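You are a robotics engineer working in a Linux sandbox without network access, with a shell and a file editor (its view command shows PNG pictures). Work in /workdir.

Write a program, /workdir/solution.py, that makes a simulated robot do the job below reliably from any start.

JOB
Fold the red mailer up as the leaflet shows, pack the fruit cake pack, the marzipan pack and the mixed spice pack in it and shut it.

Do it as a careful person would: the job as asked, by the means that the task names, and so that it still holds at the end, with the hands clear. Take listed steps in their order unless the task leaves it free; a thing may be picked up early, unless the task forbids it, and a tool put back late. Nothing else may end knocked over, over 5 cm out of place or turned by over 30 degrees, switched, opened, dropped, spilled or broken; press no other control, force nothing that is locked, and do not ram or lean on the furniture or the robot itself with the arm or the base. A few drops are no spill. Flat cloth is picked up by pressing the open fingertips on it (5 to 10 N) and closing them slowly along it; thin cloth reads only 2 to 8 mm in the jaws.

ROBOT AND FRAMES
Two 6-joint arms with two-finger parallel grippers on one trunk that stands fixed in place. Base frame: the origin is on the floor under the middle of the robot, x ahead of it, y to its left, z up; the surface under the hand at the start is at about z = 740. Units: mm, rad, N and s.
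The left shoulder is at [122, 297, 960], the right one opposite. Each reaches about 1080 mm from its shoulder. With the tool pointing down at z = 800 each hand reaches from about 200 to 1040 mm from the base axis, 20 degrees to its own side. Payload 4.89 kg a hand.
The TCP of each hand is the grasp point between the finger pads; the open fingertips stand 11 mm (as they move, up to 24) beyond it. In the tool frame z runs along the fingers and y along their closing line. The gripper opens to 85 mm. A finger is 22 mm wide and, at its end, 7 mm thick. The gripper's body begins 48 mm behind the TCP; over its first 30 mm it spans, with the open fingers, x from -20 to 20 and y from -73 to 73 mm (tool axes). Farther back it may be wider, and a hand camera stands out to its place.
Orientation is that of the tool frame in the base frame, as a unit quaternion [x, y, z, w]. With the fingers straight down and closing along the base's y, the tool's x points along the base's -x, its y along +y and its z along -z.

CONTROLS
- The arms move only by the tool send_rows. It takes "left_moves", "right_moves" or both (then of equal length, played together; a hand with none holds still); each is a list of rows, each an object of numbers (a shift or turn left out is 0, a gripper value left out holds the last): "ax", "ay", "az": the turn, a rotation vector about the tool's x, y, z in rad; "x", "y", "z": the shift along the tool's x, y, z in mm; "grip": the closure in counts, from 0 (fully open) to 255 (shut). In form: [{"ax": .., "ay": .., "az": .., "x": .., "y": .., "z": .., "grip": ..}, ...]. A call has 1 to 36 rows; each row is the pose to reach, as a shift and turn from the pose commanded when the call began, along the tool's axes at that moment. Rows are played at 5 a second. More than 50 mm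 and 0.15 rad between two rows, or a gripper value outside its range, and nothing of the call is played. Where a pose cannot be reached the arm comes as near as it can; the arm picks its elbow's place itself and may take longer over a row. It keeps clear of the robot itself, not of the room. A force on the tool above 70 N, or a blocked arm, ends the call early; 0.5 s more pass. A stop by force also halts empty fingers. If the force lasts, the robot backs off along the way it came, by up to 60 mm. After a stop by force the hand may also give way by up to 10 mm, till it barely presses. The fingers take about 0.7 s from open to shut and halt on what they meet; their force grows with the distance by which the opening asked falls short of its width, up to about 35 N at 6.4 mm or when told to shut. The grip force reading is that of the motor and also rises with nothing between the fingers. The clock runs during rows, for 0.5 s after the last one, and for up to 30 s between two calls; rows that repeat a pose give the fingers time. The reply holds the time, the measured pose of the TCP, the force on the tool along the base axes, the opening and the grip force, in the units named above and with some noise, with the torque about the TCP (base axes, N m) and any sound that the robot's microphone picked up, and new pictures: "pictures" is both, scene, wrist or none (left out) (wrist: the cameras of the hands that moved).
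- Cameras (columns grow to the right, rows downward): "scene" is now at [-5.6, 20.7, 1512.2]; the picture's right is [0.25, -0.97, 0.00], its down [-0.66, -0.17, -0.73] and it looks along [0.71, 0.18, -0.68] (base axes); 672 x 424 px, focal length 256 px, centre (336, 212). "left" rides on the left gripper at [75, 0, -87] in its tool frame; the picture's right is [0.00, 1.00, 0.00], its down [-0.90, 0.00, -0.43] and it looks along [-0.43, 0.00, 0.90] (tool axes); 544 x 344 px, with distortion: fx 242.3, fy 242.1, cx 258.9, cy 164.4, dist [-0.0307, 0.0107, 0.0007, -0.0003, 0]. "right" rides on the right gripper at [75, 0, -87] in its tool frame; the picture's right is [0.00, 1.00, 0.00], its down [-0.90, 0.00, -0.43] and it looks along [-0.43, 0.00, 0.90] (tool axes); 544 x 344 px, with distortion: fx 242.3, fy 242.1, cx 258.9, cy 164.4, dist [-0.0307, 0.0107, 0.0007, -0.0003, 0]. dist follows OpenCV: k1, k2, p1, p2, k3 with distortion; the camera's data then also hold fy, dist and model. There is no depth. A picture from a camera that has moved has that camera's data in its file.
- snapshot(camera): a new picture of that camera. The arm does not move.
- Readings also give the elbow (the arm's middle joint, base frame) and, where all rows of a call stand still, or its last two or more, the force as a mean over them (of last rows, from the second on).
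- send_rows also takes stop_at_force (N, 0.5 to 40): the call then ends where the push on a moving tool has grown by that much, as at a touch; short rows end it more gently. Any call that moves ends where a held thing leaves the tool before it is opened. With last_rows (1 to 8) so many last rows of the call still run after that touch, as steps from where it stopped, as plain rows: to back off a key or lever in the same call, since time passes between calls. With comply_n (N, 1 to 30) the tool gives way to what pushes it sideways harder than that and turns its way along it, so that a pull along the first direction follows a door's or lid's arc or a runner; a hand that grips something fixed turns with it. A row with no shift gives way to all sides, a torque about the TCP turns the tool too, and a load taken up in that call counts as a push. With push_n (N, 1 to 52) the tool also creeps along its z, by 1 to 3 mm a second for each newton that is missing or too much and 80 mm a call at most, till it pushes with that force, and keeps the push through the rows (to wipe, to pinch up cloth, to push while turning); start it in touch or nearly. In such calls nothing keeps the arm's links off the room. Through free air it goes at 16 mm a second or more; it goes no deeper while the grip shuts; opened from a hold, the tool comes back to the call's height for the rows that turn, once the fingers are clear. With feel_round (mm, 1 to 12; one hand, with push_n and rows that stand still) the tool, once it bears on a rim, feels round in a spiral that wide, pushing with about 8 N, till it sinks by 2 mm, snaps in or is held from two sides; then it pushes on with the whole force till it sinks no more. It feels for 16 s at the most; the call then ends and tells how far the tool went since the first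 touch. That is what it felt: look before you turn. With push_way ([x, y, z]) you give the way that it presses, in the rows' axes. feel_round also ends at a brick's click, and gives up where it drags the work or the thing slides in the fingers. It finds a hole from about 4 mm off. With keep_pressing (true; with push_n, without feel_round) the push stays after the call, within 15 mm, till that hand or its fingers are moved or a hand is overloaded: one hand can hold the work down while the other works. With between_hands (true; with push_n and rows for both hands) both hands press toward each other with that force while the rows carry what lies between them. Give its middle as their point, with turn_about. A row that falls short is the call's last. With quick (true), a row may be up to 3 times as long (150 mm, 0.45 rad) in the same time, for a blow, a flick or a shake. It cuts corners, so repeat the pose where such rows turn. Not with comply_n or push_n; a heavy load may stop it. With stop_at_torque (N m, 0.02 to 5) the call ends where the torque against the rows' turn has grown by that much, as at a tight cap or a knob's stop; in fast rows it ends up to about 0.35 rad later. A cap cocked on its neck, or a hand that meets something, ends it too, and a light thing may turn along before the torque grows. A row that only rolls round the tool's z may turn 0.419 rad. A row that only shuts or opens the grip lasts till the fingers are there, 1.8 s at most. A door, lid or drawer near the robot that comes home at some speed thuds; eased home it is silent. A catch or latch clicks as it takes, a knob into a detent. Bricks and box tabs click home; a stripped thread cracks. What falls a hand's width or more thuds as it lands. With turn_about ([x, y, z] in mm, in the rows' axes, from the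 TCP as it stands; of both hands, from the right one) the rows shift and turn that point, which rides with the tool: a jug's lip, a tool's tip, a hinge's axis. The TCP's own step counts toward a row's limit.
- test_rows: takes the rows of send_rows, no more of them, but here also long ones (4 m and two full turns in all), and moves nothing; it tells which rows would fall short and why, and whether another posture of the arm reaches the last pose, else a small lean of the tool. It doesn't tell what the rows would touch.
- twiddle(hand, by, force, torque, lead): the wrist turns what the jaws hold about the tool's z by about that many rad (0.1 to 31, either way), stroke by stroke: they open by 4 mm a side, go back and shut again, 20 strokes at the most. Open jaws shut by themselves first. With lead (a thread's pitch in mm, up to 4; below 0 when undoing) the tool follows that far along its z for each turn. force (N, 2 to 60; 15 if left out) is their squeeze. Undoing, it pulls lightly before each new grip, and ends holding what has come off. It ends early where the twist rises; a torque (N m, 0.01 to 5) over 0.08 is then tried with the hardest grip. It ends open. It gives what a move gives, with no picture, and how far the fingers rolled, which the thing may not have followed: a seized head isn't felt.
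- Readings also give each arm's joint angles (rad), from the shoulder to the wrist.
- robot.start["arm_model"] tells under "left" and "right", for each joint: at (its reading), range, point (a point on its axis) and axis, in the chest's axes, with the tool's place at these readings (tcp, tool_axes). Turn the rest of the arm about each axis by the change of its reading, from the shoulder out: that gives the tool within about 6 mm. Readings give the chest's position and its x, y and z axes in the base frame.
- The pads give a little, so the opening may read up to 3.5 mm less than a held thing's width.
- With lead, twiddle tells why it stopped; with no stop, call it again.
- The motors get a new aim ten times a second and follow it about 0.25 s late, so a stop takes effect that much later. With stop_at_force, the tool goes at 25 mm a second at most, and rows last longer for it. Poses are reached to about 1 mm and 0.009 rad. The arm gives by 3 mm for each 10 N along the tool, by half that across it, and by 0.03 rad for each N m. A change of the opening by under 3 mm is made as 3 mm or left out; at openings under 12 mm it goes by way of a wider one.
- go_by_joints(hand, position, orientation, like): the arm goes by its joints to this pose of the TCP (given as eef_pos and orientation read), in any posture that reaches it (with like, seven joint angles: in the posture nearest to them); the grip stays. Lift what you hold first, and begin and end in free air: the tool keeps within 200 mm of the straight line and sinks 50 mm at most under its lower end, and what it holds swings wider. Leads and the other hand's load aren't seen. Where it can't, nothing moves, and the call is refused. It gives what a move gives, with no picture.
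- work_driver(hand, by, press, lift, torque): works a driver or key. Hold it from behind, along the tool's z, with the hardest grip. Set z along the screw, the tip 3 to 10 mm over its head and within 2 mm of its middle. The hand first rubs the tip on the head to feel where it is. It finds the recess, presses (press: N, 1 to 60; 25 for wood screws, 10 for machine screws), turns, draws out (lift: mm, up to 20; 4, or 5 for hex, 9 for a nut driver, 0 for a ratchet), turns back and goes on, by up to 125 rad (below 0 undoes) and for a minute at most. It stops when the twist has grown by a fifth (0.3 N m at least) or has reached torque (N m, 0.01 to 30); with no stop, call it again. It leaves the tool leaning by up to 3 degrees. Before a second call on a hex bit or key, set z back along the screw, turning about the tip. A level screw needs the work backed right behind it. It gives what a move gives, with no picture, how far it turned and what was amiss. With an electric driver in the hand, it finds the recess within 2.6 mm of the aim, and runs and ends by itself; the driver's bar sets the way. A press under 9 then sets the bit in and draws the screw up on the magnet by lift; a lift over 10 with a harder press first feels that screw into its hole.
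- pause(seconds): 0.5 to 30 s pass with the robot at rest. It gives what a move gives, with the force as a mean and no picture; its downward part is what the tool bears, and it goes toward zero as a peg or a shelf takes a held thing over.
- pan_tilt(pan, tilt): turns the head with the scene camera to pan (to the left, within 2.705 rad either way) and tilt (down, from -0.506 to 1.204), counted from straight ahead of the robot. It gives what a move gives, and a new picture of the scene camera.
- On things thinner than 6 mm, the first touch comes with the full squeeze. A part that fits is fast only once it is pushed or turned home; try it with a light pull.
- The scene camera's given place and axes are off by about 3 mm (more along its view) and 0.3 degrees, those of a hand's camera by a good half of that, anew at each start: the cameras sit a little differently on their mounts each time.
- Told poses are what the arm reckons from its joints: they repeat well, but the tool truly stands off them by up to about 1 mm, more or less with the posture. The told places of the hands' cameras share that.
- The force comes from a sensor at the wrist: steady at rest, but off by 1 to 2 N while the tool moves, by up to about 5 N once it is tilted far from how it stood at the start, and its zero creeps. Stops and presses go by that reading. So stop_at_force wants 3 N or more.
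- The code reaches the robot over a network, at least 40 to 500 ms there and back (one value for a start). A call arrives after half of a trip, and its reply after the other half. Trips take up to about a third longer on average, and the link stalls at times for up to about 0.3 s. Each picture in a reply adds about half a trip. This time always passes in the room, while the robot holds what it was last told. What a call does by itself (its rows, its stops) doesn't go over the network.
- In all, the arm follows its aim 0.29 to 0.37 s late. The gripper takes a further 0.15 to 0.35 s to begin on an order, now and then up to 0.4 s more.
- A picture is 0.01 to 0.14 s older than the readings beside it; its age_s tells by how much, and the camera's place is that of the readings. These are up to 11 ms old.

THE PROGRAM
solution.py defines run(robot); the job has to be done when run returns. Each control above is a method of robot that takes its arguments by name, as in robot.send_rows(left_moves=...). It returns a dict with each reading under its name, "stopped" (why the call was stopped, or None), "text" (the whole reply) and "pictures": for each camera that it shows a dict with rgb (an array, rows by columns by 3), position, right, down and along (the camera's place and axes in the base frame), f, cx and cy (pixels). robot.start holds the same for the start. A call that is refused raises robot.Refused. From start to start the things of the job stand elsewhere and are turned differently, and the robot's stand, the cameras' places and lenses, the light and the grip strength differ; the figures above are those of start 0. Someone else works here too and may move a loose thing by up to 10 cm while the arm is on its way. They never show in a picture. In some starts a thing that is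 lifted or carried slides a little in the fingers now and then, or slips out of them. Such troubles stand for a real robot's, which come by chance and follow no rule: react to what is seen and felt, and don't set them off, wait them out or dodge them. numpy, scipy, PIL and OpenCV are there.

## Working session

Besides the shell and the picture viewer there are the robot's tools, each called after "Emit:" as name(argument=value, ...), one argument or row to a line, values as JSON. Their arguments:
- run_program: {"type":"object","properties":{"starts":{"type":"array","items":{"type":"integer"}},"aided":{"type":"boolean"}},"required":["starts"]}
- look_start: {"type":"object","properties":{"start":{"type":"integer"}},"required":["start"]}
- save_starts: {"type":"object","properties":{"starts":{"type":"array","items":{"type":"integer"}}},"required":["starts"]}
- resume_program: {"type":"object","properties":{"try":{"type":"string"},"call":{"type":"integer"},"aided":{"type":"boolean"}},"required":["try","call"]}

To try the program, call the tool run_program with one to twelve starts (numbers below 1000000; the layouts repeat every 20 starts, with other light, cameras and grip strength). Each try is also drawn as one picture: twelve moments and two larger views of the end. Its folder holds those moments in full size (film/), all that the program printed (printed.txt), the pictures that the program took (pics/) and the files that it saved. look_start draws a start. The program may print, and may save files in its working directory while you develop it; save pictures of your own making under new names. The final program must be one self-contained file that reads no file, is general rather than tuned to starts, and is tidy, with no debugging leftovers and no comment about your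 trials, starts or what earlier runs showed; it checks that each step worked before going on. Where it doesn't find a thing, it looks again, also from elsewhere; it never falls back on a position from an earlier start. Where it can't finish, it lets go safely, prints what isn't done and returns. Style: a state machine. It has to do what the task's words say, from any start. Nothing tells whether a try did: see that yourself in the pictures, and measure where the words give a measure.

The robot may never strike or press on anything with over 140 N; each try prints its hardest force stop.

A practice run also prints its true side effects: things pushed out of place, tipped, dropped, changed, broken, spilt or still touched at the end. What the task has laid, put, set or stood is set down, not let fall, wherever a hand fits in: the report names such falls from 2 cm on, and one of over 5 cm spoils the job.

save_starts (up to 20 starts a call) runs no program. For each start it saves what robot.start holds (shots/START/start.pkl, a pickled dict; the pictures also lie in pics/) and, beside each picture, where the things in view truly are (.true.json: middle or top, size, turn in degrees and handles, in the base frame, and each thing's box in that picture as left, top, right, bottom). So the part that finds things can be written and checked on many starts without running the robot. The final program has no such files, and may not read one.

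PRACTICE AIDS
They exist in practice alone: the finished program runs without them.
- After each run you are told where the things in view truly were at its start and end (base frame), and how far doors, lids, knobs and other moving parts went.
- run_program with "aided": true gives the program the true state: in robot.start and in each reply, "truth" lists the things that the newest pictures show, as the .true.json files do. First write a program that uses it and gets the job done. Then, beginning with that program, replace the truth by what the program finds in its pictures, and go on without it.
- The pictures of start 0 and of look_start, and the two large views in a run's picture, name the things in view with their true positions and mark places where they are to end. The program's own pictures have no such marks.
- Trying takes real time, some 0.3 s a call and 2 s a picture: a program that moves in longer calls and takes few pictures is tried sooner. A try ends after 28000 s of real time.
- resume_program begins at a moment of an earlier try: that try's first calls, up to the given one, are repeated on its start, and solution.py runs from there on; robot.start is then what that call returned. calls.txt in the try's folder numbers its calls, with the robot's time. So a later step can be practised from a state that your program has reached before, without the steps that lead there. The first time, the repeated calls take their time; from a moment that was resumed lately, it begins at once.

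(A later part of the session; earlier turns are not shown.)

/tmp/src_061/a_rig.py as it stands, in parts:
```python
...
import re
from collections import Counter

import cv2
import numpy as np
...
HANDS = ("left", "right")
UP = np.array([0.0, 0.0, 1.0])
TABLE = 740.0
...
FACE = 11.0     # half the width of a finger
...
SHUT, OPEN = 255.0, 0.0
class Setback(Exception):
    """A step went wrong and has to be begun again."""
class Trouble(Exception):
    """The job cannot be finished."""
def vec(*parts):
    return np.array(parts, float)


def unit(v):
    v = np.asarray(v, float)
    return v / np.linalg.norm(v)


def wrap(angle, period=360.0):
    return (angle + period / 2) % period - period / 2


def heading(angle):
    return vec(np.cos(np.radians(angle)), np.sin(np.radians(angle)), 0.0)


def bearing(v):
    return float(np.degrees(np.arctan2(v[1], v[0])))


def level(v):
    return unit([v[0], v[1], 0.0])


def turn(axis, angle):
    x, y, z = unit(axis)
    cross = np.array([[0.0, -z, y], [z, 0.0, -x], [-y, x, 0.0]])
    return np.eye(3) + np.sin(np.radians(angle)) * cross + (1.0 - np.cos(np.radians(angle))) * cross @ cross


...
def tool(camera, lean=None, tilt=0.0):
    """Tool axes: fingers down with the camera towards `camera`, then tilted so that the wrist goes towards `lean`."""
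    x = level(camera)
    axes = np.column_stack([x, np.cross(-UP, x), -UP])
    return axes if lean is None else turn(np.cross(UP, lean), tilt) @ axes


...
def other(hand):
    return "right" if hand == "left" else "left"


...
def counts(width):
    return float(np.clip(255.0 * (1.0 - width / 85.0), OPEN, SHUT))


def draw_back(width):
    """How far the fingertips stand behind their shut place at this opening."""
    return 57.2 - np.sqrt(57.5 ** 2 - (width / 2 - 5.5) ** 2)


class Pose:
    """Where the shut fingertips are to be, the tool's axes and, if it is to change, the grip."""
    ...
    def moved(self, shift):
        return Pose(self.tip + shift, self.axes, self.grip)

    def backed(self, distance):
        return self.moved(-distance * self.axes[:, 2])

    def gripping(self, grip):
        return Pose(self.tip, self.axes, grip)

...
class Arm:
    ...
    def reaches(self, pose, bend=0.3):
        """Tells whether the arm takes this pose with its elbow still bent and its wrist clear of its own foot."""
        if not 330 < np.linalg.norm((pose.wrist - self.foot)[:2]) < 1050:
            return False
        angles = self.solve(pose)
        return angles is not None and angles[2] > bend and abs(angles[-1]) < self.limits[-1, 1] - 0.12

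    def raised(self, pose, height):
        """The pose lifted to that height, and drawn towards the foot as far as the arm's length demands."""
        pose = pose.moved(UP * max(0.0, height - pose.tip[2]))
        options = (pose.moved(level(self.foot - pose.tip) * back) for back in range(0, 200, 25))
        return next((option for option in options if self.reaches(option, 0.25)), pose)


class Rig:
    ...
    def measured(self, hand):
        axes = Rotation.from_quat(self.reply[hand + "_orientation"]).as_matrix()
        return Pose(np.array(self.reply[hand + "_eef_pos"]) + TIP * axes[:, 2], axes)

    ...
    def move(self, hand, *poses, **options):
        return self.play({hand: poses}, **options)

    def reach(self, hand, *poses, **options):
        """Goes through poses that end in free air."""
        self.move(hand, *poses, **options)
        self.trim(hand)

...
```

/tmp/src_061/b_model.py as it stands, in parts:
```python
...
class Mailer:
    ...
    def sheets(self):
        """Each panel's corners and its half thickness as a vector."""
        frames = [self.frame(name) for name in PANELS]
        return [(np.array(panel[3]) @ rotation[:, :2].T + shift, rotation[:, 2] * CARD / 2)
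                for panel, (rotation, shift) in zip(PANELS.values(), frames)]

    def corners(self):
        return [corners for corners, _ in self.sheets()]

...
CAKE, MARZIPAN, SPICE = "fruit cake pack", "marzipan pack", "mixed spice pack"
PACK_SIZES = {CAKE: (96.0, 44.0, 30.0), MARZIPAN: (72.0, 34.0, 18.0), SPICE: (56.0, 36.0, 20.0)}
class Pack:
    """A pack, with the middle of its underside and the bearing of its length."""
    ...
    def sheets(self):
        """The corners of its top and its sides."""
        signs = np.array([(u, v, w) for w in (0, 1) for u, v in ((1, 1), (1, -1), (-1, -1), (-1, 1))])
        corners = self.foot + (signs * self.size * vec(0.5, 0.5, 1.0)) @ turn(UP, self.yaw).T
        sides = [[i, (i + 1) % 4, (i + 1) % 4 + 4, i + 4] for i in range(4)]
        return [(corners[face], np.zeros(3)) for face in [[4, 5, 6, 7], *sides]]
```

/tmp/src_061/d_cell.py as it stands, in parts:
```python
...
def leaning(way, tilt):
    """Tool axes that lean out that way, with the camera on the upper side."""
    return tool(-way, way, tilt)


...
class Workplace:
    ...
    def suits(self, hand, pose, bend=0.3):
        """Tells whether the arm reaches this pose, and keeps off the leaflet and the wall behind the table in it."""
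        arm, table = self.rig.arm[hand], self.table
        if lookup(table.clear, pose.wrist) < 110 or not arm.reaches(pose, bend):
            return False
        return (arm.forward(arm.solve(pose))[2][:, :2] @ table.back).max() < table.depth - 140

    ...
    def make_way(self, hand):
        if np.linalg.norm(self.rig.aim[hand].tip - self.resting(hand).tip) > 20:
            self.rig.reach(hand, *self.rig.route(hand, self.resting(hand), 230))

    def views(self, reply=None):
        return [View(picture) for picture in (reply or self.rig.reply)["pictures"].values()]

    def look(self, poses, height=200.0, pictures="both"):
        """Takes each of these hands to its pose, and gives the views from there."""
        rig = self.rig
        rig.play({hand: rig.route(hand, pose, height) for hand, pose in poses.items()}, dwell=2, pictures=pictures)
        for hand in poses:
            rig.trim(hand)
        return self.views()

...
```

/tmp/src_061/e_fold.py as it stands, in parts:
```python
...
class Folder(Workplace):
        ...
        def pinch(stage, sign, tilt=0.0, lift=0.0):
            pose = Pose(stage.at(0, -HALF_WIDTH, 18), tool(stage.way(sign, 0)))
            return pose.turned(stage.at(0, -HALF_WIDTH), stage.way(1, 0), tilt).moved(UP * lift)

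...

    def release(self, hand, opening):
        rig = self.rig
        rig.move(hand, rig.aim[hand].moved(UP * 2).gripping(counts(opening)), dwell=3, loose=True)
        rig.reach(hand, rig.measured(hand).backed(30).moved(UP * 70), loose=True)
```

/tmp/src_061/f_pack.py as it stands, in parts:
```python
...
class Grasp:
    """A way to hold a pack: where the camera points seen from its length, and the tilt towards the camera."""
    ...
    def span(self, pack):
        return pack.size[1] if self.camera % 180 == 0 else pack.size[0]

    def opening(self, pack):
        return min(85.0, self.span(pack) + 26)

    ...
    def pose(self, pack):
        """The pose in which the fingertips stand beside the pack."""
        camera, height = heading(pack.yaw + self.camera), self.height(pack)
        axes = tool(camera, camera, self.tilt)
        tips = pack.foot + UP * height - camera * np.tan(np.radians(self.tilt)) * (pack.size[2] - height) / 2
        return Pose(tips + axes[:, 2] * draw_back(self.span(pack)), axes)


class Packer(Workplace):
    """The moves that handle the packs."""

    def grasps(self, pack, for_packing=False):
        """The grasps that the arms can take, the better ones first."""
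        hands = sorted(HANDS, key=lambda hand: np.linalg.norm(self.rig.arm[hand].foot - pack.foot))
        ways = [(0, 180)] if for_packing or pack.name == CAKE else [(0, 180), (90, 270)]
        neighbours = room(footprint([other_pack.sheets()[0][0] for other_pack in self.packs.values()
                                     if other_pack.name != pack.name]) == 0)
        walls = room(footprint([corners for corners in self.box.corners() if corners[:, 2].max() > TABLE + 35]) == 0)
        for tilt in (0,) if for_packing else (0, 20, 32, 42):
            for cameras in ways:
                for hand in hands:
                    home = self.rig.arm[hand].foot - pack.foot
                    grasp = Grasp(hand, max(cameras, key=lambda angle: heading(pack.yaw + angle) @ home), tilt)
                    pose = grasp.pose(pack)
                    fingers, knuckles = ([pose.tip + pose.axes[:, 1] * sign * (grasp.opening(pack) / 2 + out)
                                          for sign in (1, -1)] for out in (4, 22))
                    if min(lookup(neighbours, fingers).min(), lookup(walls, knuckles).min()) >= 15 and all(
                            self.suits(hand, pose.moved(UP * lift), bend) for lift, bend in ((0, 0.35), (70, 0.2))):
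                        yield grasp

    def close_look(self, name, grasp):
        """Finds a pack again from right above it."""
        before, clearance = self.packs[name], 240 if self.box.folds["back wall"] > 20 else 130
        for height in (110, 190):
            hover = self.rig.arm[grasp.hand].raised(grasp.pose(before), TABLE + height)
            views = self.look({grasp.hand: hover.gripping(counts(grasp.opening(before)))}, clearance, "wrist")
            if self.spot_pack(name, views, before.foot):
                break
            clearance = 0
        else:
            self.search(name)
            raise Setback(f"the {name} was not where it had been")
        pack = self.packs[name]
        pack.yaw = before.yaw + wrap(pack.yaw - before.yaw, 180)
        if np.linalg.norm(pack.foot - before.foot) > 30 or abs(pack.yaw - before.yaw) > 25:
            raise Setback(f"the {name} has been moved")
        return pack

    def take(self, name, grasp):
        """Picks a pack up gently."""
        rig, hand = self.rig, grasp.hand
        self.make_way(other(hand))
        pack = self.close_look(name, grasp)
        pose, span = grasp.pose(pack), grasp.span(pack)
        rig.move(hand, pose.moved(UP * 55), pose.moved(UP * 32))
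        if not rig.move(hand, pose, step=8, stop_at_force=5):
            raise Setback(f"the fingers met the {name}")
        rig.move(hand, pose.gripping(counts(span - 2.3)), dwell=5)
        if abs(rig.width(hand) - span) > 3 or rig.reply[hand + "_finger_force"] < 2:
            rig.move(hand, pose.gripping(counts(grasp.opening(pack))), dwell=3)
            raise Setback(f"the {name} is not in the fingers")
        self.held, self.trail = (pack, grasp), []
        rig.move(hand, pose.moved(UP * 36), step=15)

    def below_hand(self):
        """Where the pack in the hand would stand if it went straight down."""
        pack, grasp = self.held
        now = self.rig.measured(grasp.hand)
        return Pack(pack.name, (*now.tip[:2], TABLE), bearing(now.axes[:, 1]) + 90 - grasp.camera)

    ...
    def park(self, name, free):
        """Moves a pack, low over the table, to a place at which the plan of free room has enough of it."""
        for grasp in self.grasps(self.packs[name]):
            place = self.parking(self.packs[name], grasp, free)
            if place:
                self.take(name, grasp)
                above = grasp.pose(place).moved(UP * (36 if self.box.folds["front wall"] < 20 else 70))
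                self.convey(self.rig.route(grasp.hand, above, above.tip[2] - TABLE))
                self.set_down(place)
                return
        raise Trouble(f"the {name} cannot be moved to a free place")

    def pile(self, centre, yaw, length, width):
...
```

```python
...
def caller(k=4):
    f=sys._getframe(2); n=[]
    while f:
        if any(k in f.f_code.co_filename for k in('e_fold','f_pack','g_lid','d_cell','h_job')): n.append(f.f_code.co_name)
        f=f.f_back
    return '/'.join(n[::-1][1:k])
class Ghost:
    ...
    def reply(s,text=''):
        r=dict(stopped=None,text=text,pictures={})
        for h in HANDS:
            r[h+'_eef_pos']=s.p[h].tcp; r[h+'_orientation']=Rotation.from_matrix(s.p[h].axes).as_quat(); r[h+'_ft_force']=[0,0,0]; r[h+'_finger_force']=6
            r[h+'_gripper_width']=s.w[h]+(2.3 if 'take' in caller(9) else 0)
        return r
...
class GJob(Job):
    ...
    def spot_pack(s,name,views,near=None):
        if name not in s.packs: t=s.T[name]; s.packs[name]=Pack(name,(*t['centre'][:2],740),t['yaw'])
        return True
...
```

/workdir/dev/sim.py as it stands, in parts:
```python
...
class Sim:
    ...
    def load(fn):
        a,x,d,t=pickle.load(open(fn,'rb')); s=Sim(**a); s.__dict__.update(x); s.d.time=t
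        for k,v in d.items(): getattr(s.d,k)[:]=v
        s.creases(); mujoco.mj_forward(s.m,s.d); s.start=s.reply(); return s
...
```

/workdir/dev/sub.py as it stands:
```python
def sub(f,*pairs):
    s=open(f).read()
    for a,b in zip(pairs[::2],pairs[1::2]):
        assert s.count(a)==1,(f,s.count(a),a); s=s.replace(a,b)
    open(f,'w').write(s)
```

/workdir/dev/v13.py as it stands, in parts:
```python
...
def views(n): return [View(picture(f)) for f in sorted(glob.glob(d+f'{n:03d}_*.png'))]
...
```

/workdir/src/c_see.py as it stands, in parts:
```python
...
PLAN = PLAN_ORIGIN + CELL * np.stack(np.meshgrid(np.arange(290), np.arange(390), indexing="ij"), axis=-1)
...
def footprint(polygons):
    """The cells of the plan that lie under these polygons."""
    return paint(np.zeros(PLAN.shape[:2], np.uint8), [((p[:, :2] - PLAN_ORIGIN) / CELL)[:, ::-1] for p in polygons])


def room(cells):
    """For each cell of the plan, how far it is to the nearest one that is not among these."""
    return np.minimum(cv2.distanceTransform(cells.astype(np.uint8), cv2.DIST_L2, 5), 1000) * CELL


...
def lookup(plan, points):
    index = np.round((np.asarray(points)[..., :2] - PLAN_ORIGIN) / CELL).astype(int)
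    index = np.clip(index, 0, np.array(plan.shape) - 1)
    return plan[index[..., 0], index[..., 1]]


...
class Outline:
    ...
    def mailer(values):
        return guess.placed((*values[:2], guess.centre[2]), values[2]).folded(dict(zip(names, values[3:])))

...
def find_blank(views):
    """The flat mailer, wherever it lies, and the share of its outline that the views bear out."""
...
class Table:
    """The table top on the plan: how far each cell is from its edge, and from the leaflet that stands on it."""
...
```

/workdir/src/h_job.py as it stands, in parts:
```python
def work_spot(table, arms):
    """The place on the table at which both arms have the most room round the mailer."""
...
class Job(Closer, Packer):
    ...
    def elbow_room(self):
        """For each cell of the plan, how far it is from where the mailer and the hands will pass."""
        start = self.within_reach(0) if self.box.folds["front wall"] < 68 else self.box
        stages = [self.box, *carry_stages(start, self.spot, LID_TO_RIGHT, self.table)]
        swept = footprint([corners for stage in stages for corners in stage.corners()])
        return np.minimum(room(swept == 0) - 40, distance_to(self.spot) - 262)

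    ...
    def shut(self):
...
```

View /workdir/m.png

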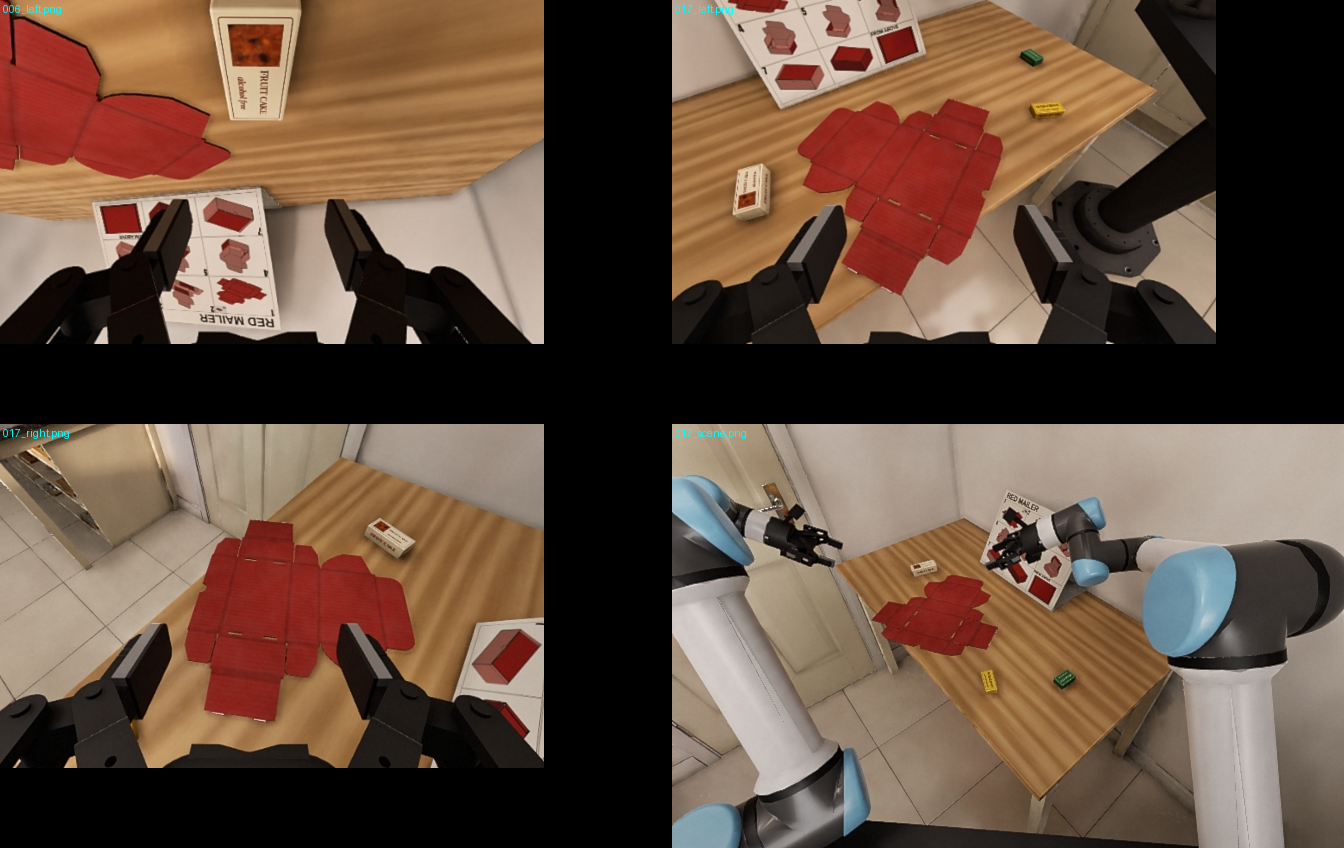

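```bash
cd /workdir && cat > dev/v15.py <<'EOF'
"""How often has a moved pack no grasp?"""
src=open('/workdir/dev/ghost.py').read().rsplit('for k in sys.argv',1)[0]; exec(src)
def setup(k):
    g=Ghost(k); j=GJob(g); j.log=[]; j.stages=[]; j.T={}
    for kk,c in[(kk,c) for kk in(k%20,k%20+1000,k) for c in('scene','left','right')]:
        for t in json.load(open(f'/workdir/shots/{kk}/pics/000_{c}.true.json'))['things']: j.T[t['name']]=t
    V=j.views(g.start); j.table=tb=Table(V); j.box=find_blank(V)[0]; j.spot=work_spot(tb,j.rig.arm)
    n=vec(1,-1)/2**.5 if k%20 in(0,7,8,11,13,14,15,18) else vec(1,0); m=vec(-n[1],n[0])
    P=PLAN[tb.inside>0]; g.wall=(n,(P@n).max()); L=PLAN[tb.clear==0]; d=(L@n).min(); F=L[L@n<d+35]@m
    g.leaf=np.array([[*(n*(d+.45*z)+m*x),740+z] for z in range(0,311,30) for x in np.linspace(F.min(),F.max(),14)])
    for name in PACK_SIZES: j.spot_pack(name,[])
    return g,j
def moves(j,name,rng,count):
    p0=j.packs[name]; others=room(footprint(j.box.corners()+[p.sheets()[0][0] for p in j.packs.values() if p.name!=name])==0)
    for _ in range(count*6):
        p=Pack(name,p0.foot+heading(rng.uniform(0,360))*rng.uniform(35,100),p0.yaw+rng.uniform(-20,20)); c=p.sheets()[0][0]
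        c=np.vstack([c,(c+np.roll(c,1,0))/2])
        if lookup(j.table.inside,c).min()>5 and lookup(others,c).min()>5 and lookup(j.table.clear,c).min()>5:
            yield p; count-=1
            if not count: return
if __name__=='__main__' and len(sys.argv)>1 and sys.argv[1]=='stat':
  for k in map(int,sys.argv[2:]):
    g,j=setup(k); rng=np.random.default_rng(k); out=[]
    for name in PACK_SIZES:
        p0=j.packs[name]; bad=[]; n=0
        for p in list(moves(j,name,rng,24)):
            j.packs[name]=p; n+=1
            if not any(j.grasps(p)):
                keep=dict(j.packs); j.packs={name:p}; why='near' if any(j.grasps(p)) else 'far'; j.packs=keep
                bad.append(f"{why}{min(np.linalg.norm((a.foot-p.foot)[:2]) for a in j.rig.arm.values()):.0f}")
        j.packs[name]=p0
        if bad: out.append(f'{name[:4]} {len(bad)}/{n} {bad}')
    print(k,out,flush=True)
EOF
(python3 dev/v15.py stat 0 1 2 3 4 5 6 7 8 9 > g1.txt 2>&1 & python3 dev/v15.py stat 10 11 12 13 14 15 16 17 18 19 > g2.txt 2>&1; wait); cat g1.txt g2.txt; grep -h "cake(\|marz(\|spic(" runs/0{49,50,51,52,53,54}_*/trace.txt | grep "take" | grep -v "z3[56] .*/" | head -0
```

```text
0 ["frui 8/24 ['far1103', 'far1091', 'far1072', 'far1081', 'far1092', 'far1099', 'far1064', 'far1083']"]
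1 []
2 ["marz 1/24 ['far1044']"]
3 []
4 []
5 []
6 []
7 []
8 []
9 []
10 []
11 ["frui 9/24 ['far953', 'far980', 'far954', 'far978', 'far922', 'far985', 'far948', 'far935', 'far959']"]
12 []
13 ["frui 12/24 ['far1034', 'far984', 'far952', 'far1033', 'far1040', 'far1001', 'far990', 'far1004', 'far1054', 'far1018', 'far1075', 'far1017']"]
14 []
15 ["frui 16/24 ['far1036', 'far1049', 'far1010', 'far1018', 'far969', 'far972', 'far966', 'far997', 'far1012', 'far1013', 'far1002', 'far985', 'far1040', 'far986', 'far985', 'far987']"]
16 []
17 []
18 ["frui 5/24 ['far1065', 'far1060', 'far1066', 'far1051', 'far1045']"]
19 []
```

```bash
cd /workdir && python3 - <<'EOF'
import sys; sys.path.insert(0,'dev')
from sub import sub
sub('src/f_pack.py',
'''class Packer(Workplace):
    """The moves that handle the packs."""

''','''class Rake:
    """A way to draw a pack along the table: its direction seen from the pack's length, how far, and the tool's tilt."""

    def __init__(self, hand, direction, length, tilt):
        self.hand, self.direction, self.length, self.tilt = hand, direction, length, tilt

    def shift(self, pack):
        return heading(pack.yaw + self.direction) * self.length

    def stroke(self, pack):
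        """The poses in which the fingers come down behind the pack, and in which they have drawn it along."""
        way, tilt = unit(self.shift(pack)), np.radians(self.tilt)
        depth, breadth = pack.size[:2] if self.direction % 180 == 0 else pack.size[1::-1]
        axes = leaning(way, self.tilt)
        corner = pack.foot - way * (depth / 2 + 12 * np.tan(tilt)) + UP * (pack.size[2] - 12)
        touch = Pose(corner + FACE * axes[:, 0], axes, counts(breadth / 2 - 8))
        return touch.moved(-way * 12), touch.moved(self.shift(pack))


class Packer(Workplace):
    """The moves that handle the packs."""

    def neighbours(self, pack):
        return [other_pack.sheets()[0][0] for other_pack in self.packs.values() if other_pack.name != pack.name]

    def raised_panels(self):
        return [corners for corners in self.box.corners() if corners[:, 2].max() > TABLE + 35]

''',
'''        neighbours = room(footprint([other_pack.sheets()[0][0] for other_pack in self.packs.values()
                                     if other_pack.name != pack.name]) == 0)
        walls = room(footprint([corners for corners in self.box.corners() if corners[:, 2].max() > TABLE + 35]) == 0)
''','''        neighbours, walls = (room(footprint(things) == 0) for things in (self.neighbours(pack), self.raised_panels()))
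''',
'''    def close_look(self, name, grasp):
        """Finds a pack again from right above it."""
        before, clearance = self.packs[name], 240 if self.box.folds["back wall"] > 20 else 130
        for height in (110, 190):
            hover = self.rig.arm[grasp.hand].raised(grasp.pose(before), TABLE + height)
            views = self.look({grasp.hand: hover.gripping(counts(grasp.opening(before)))}, clearance, "wrist")
''','''    def rakes(self, pack):
        """The strokes that bring a pack over bare table to where it can be grasped, the shorter ones first."""
        bare = np.minimum(room(footprint(self.box.corners() + self.neighbours(pack)) == 0), self.table.inside)
        walls = room(footprint(self.raised_panels()) == 0)
        for length, direction in product(range(40, 220, 15), range(0, 360, 90)):
            shift = heading(pack.yaw + direction) * length
            outline = pack.sheets()[0][0]
            swept = footprint([outline + shift * share for share in np.linspace(0.2, 1.0, 6)]) > 0
            places = [Pack(pack.name, pack.foot + shift - unit(shift) * short, pack.yaw) for short in (20, 0)]
            if bare[swept].min() == 0 or not all(any(self.grasps(place)) for place in places):
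                continue
            for tilt, hand in product((30, 45, 55, 65), HANDS):
                rake = Rake(hand, direction, length, tilt)
                first, last = rake.stroke(pack)
                if lookup(walls, np.linspace(first.tip, last.wrist, 12)).min() > 80 and all(
                        self.suits(hand, pose, 0.2) for pose in (first.moved(UP * 30), first, last)):
                    yield rake

    def close_look(self, name, hand, pose):
        """Finds a pack again from right above the pose in which the hand is to meet it."""
        before, clearance = self.packs[name], 240 if self.box.folds["back wall"] > 20 else 130
        self.make_way(other(hand))
        for height in (110, 190):
            views = self.look({hand: self.rig.arm[hand].raised(pose, TABLE + height)}, clearance, "wrist")
''',
'''        rig, hand = self.rig, grasp.hand
        self.make_way(other(hand))
        pack = self.close_look(name, grasp)
''','''        rig, hand, pack = self.rig, grasp.hand, self.packs[name]
        pack = self.close_look(name, hand, grasp.pose(pack).gripping(counts(grasp.opening(pack))))
''',
'''    def below_hand(self):
''','''    def draw_in(self, name, rake):
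        """Hooks the fingers behind a pack and draws it along the table."""
        rig, hand = self.rig, rake.hand
        pack = self.close_look(name, hand, rake.stroke(self.packs[name])[0].backed(130).gripping(OPEN))
        first, last = rake.stroke(pack)
        rig.reach(hand, first.moved(UP * 30), dwell=2, step=25)
        if not rig.move(hand, first, step=8, stop_at_force=5):
            raise Setback(f"the fingers met the {name}")
        rig.move(hand, last, last, step=8)
        self.packs[name] = Pack(name, pack.foot + rake.shift(pack), pack.yaw)
        rig.reach(hand, last.moved(UP * 90), step=20)

    def below_hand(self):
''',
'''        """Moves a pack, low over the table, to a place at which the plan of free room has enough of it."""
''','''        """Moves a pack, low over the table, to a place at which the plan of free room has enough of it.

        One that lies beyond the grasps is only drawn nearer.
        """
''',
'''        raise Trouble(f"the {name} cannot be moved to a free place")
''','''        rake = next(self.rakes(self.packs[name]), None)
        if rake is None:
            raise Trouble(f"the {name} cannot be moved to a free place")
        self.draw_in(name, rake)
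''')
sub('src/a_rig.py','from collections import Counter\n','from collections import Counter\nfrom itertools import product\n')
EOF
cat >> dev/v15.py <<'EOF'
if len(sys.argv)>1 and sys.argv[1]=='rake':
  for k in map(int,sys.argv[2:]):
    g,j=setup(k); rng=np.random.default_rng(k); out=[]
    for name in PACK_SIZES:
        p0=j.packs[name]
        for p in list(moves(j,name,rng,24)):
            j.packs[name]=p
            if not any(j.grasps(p)):
                t0=time.time(); r=next(j.rakes(p),None); f=j.rig.arm['left'].foot
                out.append(f"{name[:1]}{np.linalg.norm((f-p.foot)[:2]):.0f}/{abs(wrap(p.yaw-bearing(f-p.foot),180)):.0f}:"+(f'{r.hand[0]}{r.direction},{r.length},{r.tilt}' if r else 'NONE')+f' {time.time()-t0:.0f}s')
        j.packs[name]=p0
    print(k,out,flush=True)
EOF
(python3 dev/v15.py rake 0 2 11 18 > g1.txt 2>&1 & python3 dev/v15.py rake 13 15 > g2.txt 2>&1; wait); cat g1.txt g2.txt
```

```text
0 ['f1103/18:NONE 1s', 'f1091/16:NONE 1s', 'f1072/1:NONE 1s', 'f1081/5:NONE 1s', 'f1092/9:NONE 1s', 'f1099/11:NONE 1s', 'f1064/8:NONE 1s', 'f1083/17:NONE 1s']
2 ['m1044/61:NONE 4s']
11 ['f953/81:NONE 1s', 'f980/76:NONE 1s', 'f954/90:NONE 1s', 'f978/87:NONE 1s', 'f922/84:NONE 0s', 'f985/80:NONE 1s', 'f948/88:NONE 1s', 'f935/84:NONE 1s', 'f959/87:NONE 1s']
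18 ['f1065/25:NONE 2s', 'f1060/19:NONE 2s', 'f1066/14:NONE 1s', 'f1051/47:NONE 1s', 'f1045/32:NONE 2s']
13 ['f1034/71:NONE 1s', 'f984/70:l90,55,30 0s', 'f952/72:l90,40,30 0s', 'f1033/68:NONE 1s', 'f1040/66:NONE 1s', 'f1001/48:l90,40,45 0s', 'f990/62:l90,40,45 0s', 'f1004/60:l90,55,45 0s', 'f1054/54:NONE 1s', 'f1018/48:NONE 1s', 'f1075/70:NONE 1s', 'f1017/59:l90,70,55 0s']
15 ['f1036/82:NONE 1s', 'f1049/52:NONE 1s', 'f1010/75:NONE 1s', 'f1018/46:NONE 1s', 'f969/88:NONE 1s', 'f972/83:NONE 1s', 'f966/88:NONE 1s', 'f997/60:l270,40,45 0s', 'f1012/70:NONE 1s', 'f1013/56:NONE 1s', 'f1002/63:NONE 1s', 'f985/74:NONE 1s', 'f1040/86:NONE 1s', 'f986/80:NONE 1s', 'f985/77:NONE 1s', 'f987/66:NONE 1s']
```

```bash
cd /workdir && cat > /tmp/r1.py <<'EOF'
import sys; sys.argv=['x']
exec(open('/workdir/dev/v15.py').read())
g,j=setup(15); arm=j.rig.arm['left']
print(arm.points, arm.limits)
for b in (10,20,30):
  for off in (0,-35,35):
    for name,mk in (('up',lambda o,t:leaning(o,t)),('low',lambda o,t:tool(o,o,t)),('side',lambda o,t:tool(turn(UP,90)@o,o,t))):
        row=[]
        for t in (0,20,30,42,55,65,75):
            o=heading(b+180+off); best=[0,0]
            for r in range(800,1250,10):
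                p=Pose(arm.foot+heading(b)*r+UP*765,mk(o,t))
                if arm.reaches(p,0.2): best[0]=r
                if arm.reaches(p,0.2) and j.suits('left',p,0.2): best[1]=r
            row.append(f'{t}:{best[0]}/{best[1]}')
        print(b,off,name,*row)
EOF
python3 /tmp/r1.py
```

```text
[[  60.  420.  960.]
 [  96.  287.  960.]
 [  61.  413. 1385.]
 [ 422.  510. 1266.]
 [ 455.  387. 1266.]
 [ 552.  413. 1166.]] [[-3.  3.]
 [-2.  2.]
 [ 0.  3.]
 [-1.  5.]
 [-3.  3.]
 [-3.  3.]]
10 0 up 0:0/0 20:0/0 30:0/0 42:0/0 55:0/0 65:0/0 75:0/0
10 0 low 0:910/910 20:1000/1000 30:1040/1040 42:1070/1070 55:1080/1080 65:1080/1080 75:1070/1070
10 0 side 0:910/910 20:1000/1000 30:1040/1040 42:1070/1070 55:1080/1080 65:1080/1080 75:1070/1070
10 -35 up 0:910/910 20:990/990 30:1020/1020 42:1040/1040 55:1050/1050 65:1050/1050 75:1030/1030
10 -35 low 0:910/910 20:990/990 30:1020/1020 42:1040/1040 55:1060/1060 65:1050/1050 75:1030/1030
10 -35 side 0:910/910 20:990/990 30:1020/1020 42:1040/1040 55:1060/1060 65:1050/1050 75:1030/1030
10 35 up 0:910/910 20:990/990 30:1010/1010 42:1040/1040 55:1040/1040 65:1040/1040 75:0/0
10 35 low 0:910/910 20:990/990 30:1010/1010 42:1040/1040 55:1040/1040 65:1040/1040 75:1020/1020
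10 35 side 0:910/910 20:990/990 30:1010/1010 42:1040/1040 55:1040/1040 65:1040/1040 75:1020/1020
20 0 up 0:0/0 20:0/0 30:0/0 42:0/0 55:0/0 65:0/0 75:0/0
20 0 low 0:910/910 20:1000/1000 30:1040/1040 42:1070/1070 55:1080/1080 65:1080/1080 75:1070/1070
20 0 side 0:910/910 20:1000/1000 30:1040/1040 42:1070/1070 55:1080/1080 65:1080/1080 75:1070/1070
20 -35 up 0:910/910 20:990/990 30:1020/1020 42:1040/1040 55:1050/1050 65:1050/1050 75:1030/1030
20 -35 low 0:910/910 20:990/990 30:1020/1020 42:1040/1040 55:1060/1060 65:1050/1050 75:1030/1030
20 -35 side 0:910/910 20:990/990 30:1020/1020 42:1040/1040 55:1060/1060 65:1050/1050 75:1030/1030
20 35 up 0:910/910 20:990/990 30:1010/1010 42:1040/1040 55:1040/1040 65:1040/1040 75:0/0
20 35 low 0:910/910 20:990/990 30:1010/1010 42:1040/1040 55:1040/1040 65:1040/1040 75:1020/1020
20 35 side 0:910/910 20:990/990 30:1010/1010 42:1040/1040 55:1040/1040 65:1040/1040 75:1020/1020
30 0 up 0:0/0 20:0/0 30:0/0 42:0/0 55:0/0 65:0/0 75:0/0
30 0 low 0:910/910 20:1000/1000 30:1040/1040 42:1070/1070 55:1080/1080 65:1080/1080 75:1070/1070
30 0 side 0:910/910 20:1000/1000 30:1040/1040 42:1070/1070 55:1080/1080 65:1080/1080 75:1070/1070
30 -35 up 0:910/910 20:990/990 30:1020/1020 42:1040/1040 55:1060/1060 65:1050/1050 75:1030/1030
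30 -35 low 0:910/910 20:990/990 30:1020/1020 42:1040/1040 55:1060/1060 65:1050/1050 75:1030/1030
30 -35 side 0:910/910 20:990/990 30:1020/1020 42:1040/1040 55:1060/1060 65:1050/1050 75:1030/1030
30 35 up 0:910/910 20:990/990 30:1010/1010 42:1040/1040 55:1040/1040 65:1040/1040 75:0/0
30 35 low 0:910/910 20:990/990 30:1010/1010 42:1040/1040 55:1040/1040 65:1040/1040 75:1020/1020
30 35 side 0:910/910 20:990/990 30:1010/1010 42:1040/1040 55:1040/1040 65:1040/1040 75:1020/1020
```

```bash
cd /workdir && cp /tmp/src_061/f_pack.py src/f_pack.py && python3 - <<'EOF'
import sys; sys.path.insert(0,'dev')
from sub import sub
s=open('src/f_pack.py').read()
old=s[s.index('class Packer(Workplace):'):s.index('    def close_look(')]
sub('src/f_pack.py',old,
'''class EndGrasp(Grasp):
    """A grasp on the near end of a pack, with the hand askew towards the arm. The pack turns as the fingers shut."""

    def __init__(self, hand, camera, askew):
        super().__init__(hand, camera, 42)
        self.askew = askew

    def opening(self, pack):
        return min(85.0, super().opening(pack) + abs(self.askew) / 2)

    def point(self, pack):
        return pack.foot + heading(pack.yaw + self.camera) * (pack.size[0] / 2 - 12 - abs(self.askew) / 3)

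    def turned(self, pack):
        point = self.point(pack)
        return Pack(pack.name, point + turn(UP, self.askew) @ (pack.foot - point), pack.yaw + self.askew)

    def pose(self, pack):
        axes = super().pose(self.turned(pack)).axes
        return Pose(self.point(pack) + UP * self.height(pack) + axes[:, 2] * draw_back(self.span(pack)), axes)


class Packer(Workplace):
    """The moves that handle the packs."""

    def neighbours(self, pack):
        return [other_pack.sheets()[0][0] for other_pack in self.packs.values() if other_pack.name != pack.name]

    def homes(self, pack):
        """For each hand, the nearer one first, the way from a pack to the foot of its arm."""
        return sorted(((hand, self.rig.arm[hand].foot - pack.foot) for hand in HANDS),
                      key=lambda home: np.linalg.norm(home[1][:2]))

    def possible(self, pack, grasps, bend):
        """Those of the grasps that the arms can take, with the fingers clear of the other packs and the mailer."""
        neighbours = room(footprint(self.neighbours(pack)) == 0)
        walls = room(footprint([corners for corners in self.box.corners() if corners[:, 2].max() > TABLE + 35]) == 0)
        for grasp in grasps:
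            pose = grasp.pose(pack)
            fingers, knuckles = ([pose.tip + pose.axes[:, 1] * sign * (grasp.opening(pack) / 2 + out)
                                  for sign in (1, -1)] for out in (4, 22))
            if (min(lookup(neighbours, fingers).min(), lookup(walls, knuckles).min()) >= 15
                    and self.suits(grasp.hand, pose, bend) and self.suits(grasp.hand, pose.moved(UP * 70), bend - 0.15)):
                yield grasp

    def grasps(self, pack, for_packing=False):
        """The grasps by which a pack can be lifted, the better ones first."""
        tilts = (0,) if for_packing else (0, 20, 32, 42)
        ways = (0,) if for_packing or pack.name == CAKE else (0, 90)
        return self.possible(pack, [Grasp(hand, way + 180 * (heading(pack.yaw + way) @ home < 0), tilt)
                                    for tilt in tilts for way in ways for hand, home in self.homes(pack)], 0.35)

    def end_grasps(self, pack):
        grasps = []
        for hand, home in self.homes(pack):
            camera = 180 * (heading(pack.yaw) @ home < 0)
            grasps.append(EndGrasp(hand, camera, np.clip(wrap(bearing(home) - pack.yaw - camera), -35, 35)))
        return self.possible(pack, grasps, 0.2)

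''',
'''    def take(self, name, grasp):
        """Picks a pack up gently."""
''','''    def pinch(self, name, grasp):
        """Shuts the fingers gently on a pack. Gives the pack as it was seen, and the pose of the hand."""
''',
'''        self.held, self.trail = (pack, grasp), []
        rig.move(hand, pose.moved(UP * 36), step=15)
''','''        return pack, pose

    def take(self, name, grasp):
        pack, pose = self.pinch(name, grasp)
        self.held, self.trail = (pack, grasp), []
        self.rig.move(grasp.hand, pose.moved(UP * 36), step=15)

    def tow(self, name, grasp):
        """Turns a pack by its end, and draws it towards the arm as far as the table is bare."""
        rig, hand = self.rig, grasp.hand
        pack, pose = self.pinch(name, grasp)
        pack, home = grasp.turned(pack), level(rig.arm[hand].foot - pack.foot)
        bare = (footprint(self.box.corners() + self.neighbours(pack)) == 0) & (self.table.inside > 10)
        shifts = [np.zeros(3)]
        for swing in range(-60, 61, 20):
            steps = [heading(bearing(home) + swing) * length for length in range(10, 81, 10)]
            shifts += takewhile(lambda step: bare[footprint([pack.sheets()[0][0] + step]) > 0].all(), steps)
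        shift = max(shifts, key=lambda step: step @ home)
        rig.move(hand, pose.moved(shift), step=10, dwell=1)
        self.packs[name] = Pack(name, pack.foot + shift, pack.yaw)
        self.release(hand, grasp.span(pack) + 14)
''',
'''        """Moves a pack, low over the table, to a place at which the plan of free room has enough of it."""
''','''        """Moves a pack, low over the table, to a place at which the plan of free room has enough of it.

        One that cannot be lifted where it lies is only drawn nearer.
        """
''',
'''        raise Trouble(f"the {name} cannot be moved to a free place")
''','''        grasp = next(self.end_grasps(self.packs[name]), None)
        if grasp is None:
            raise Trouble(f"the {name} cannot be moved to a free place")
        self.tow(name, grasp)
''')
sub('src/a_rig.py','from itertools import product\n','from itertools import takewhile\n')
# release belongs to both the folder and the packer
rel='''
    def release(self, hand, opening):
        rig = self.rig
        rig.move(hand, rig.aim[hand].moved(UP * 2).gripping(counts(opening)), dwell=3, loose=True)
        rig.reach(hand, rig.measured(hand).backed(30).moved(UP * 70), loose=True)
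'''
sub('src/e_fold.py',rel,'')
sub('src/d_cell.py','''
    def views(self, reply=None):''',rel+'''
    def views(self, reply=None):''')
s=open('dev/v15.py').read(); s=s[:s.index("if len(sys.argv)>1 and sys.argv[1]=='rake'")]
s+='''if len(sys.argv)>1 and sys.argv[1]=='tow':
  for k in map(int,sys.argv[2:]):
    g,j=setup(k); rng=np.random.default_rng(k); out=[]; f=j.rig.arm['left'].foot
    for name in PACK_SIZES:
        keep=dict(j.packs)
        for p in list(moves(j,name,rng,24)):
            j.packs=dict(keep); j.packs[name]=p
            if not any(j.grasps(p)):
                t=[]
                try:
                    for n in range(4):
                        p=j.packs[name]; t.append(f"{np.linalg.norm((f-p.foot)[:2]):.0f}/{abs(wrap(p.yaw-bearing(f-p.foot),180)):.0f}"); done=any(j.grasps(p)); j.park(name,j.elbow_room()-8)
                        if done: break
                    else: t.append('LOOP')
                except (Trouble,Setback) as e: t.append(type(e).__name__.upper())
                out.append('>'.join(t))
        j.packs=keep
    print(k,out,[f'{a} {v:.0f} {c}' for a,(v,c) in g.worst.items() if a.split()[-1] in('UNREACH','WRAP','elbow','wall','leaf') and v<60],flush=True)
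'''
open('dev/v15.py','w').write(s)
sub('dev/ghost.py',"'take' in caller(9)","'pinch' in caller(9).split('/')")
EOF
(python3 dev/v15.py tow 0 2 11 18 > g1.txt 2>&1 & python3 dev/v15.py tow 13 15 > g2.txt 2>&1; wait); cat g1.txt g2.txt
```

```text
0 ['1103/18>TROUBLE', '1091/16>1012/0', '1072/1>992/0', '1081/5>1001/0', '1092/9>1013/0', '1099/11>1020/0', '1064/8>984/0', '1083/17>1004/1'] ['left elbow 25 tow/pinch']
2 ['1044/61>969/26'] ['left leaf 22 tow/pinch', 'left elbow 49 tow/pinch']
11 ['953/81>886/46', '980/76>912/42', '954/90>888/55', '978/87>911/53', '922/84>856/49', '985/80>918/45', '948/88>882/54', '935/84>868/50', '959/87>893/52'] ['left elbow 31 take']
18 ['1065/25>988/1', '1060/19>982/1', '1066/14>987/0', '1051/47>978/13', '1045/32>969/1'] ['left elbow 35 take/pinch/close_look']
13 ['1034/71>966/37', '984/70>916/36', '952/72>884/38', '1033/68>965/33', '1040/66>971/31', '1001/48>929/14', '990/62>940/24', '1004/60>934/25', '1054/54>982/20', '1018/48>946/14', '1075/70>TROUBLE', '1017/59>947/24'] ['left elbow 34 tow/pinch']
15 ['1036/82>TROUBLE', '1049/52>977/18', '1010/75>942/41', '1018/46>945/12', '969/88>903/54', '972/83>905/49', '966/88>900/53', '997/60>927/26', '1012/70>944/36', '1013/56>942/22', '1002/63>938/30', '985/74>918/40', '1040/86>TROUBLE', '986/80>919/45', '985/77>918/43', '987/66>918/32'] ['left elbow 26 take/pinch/close_look']
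```

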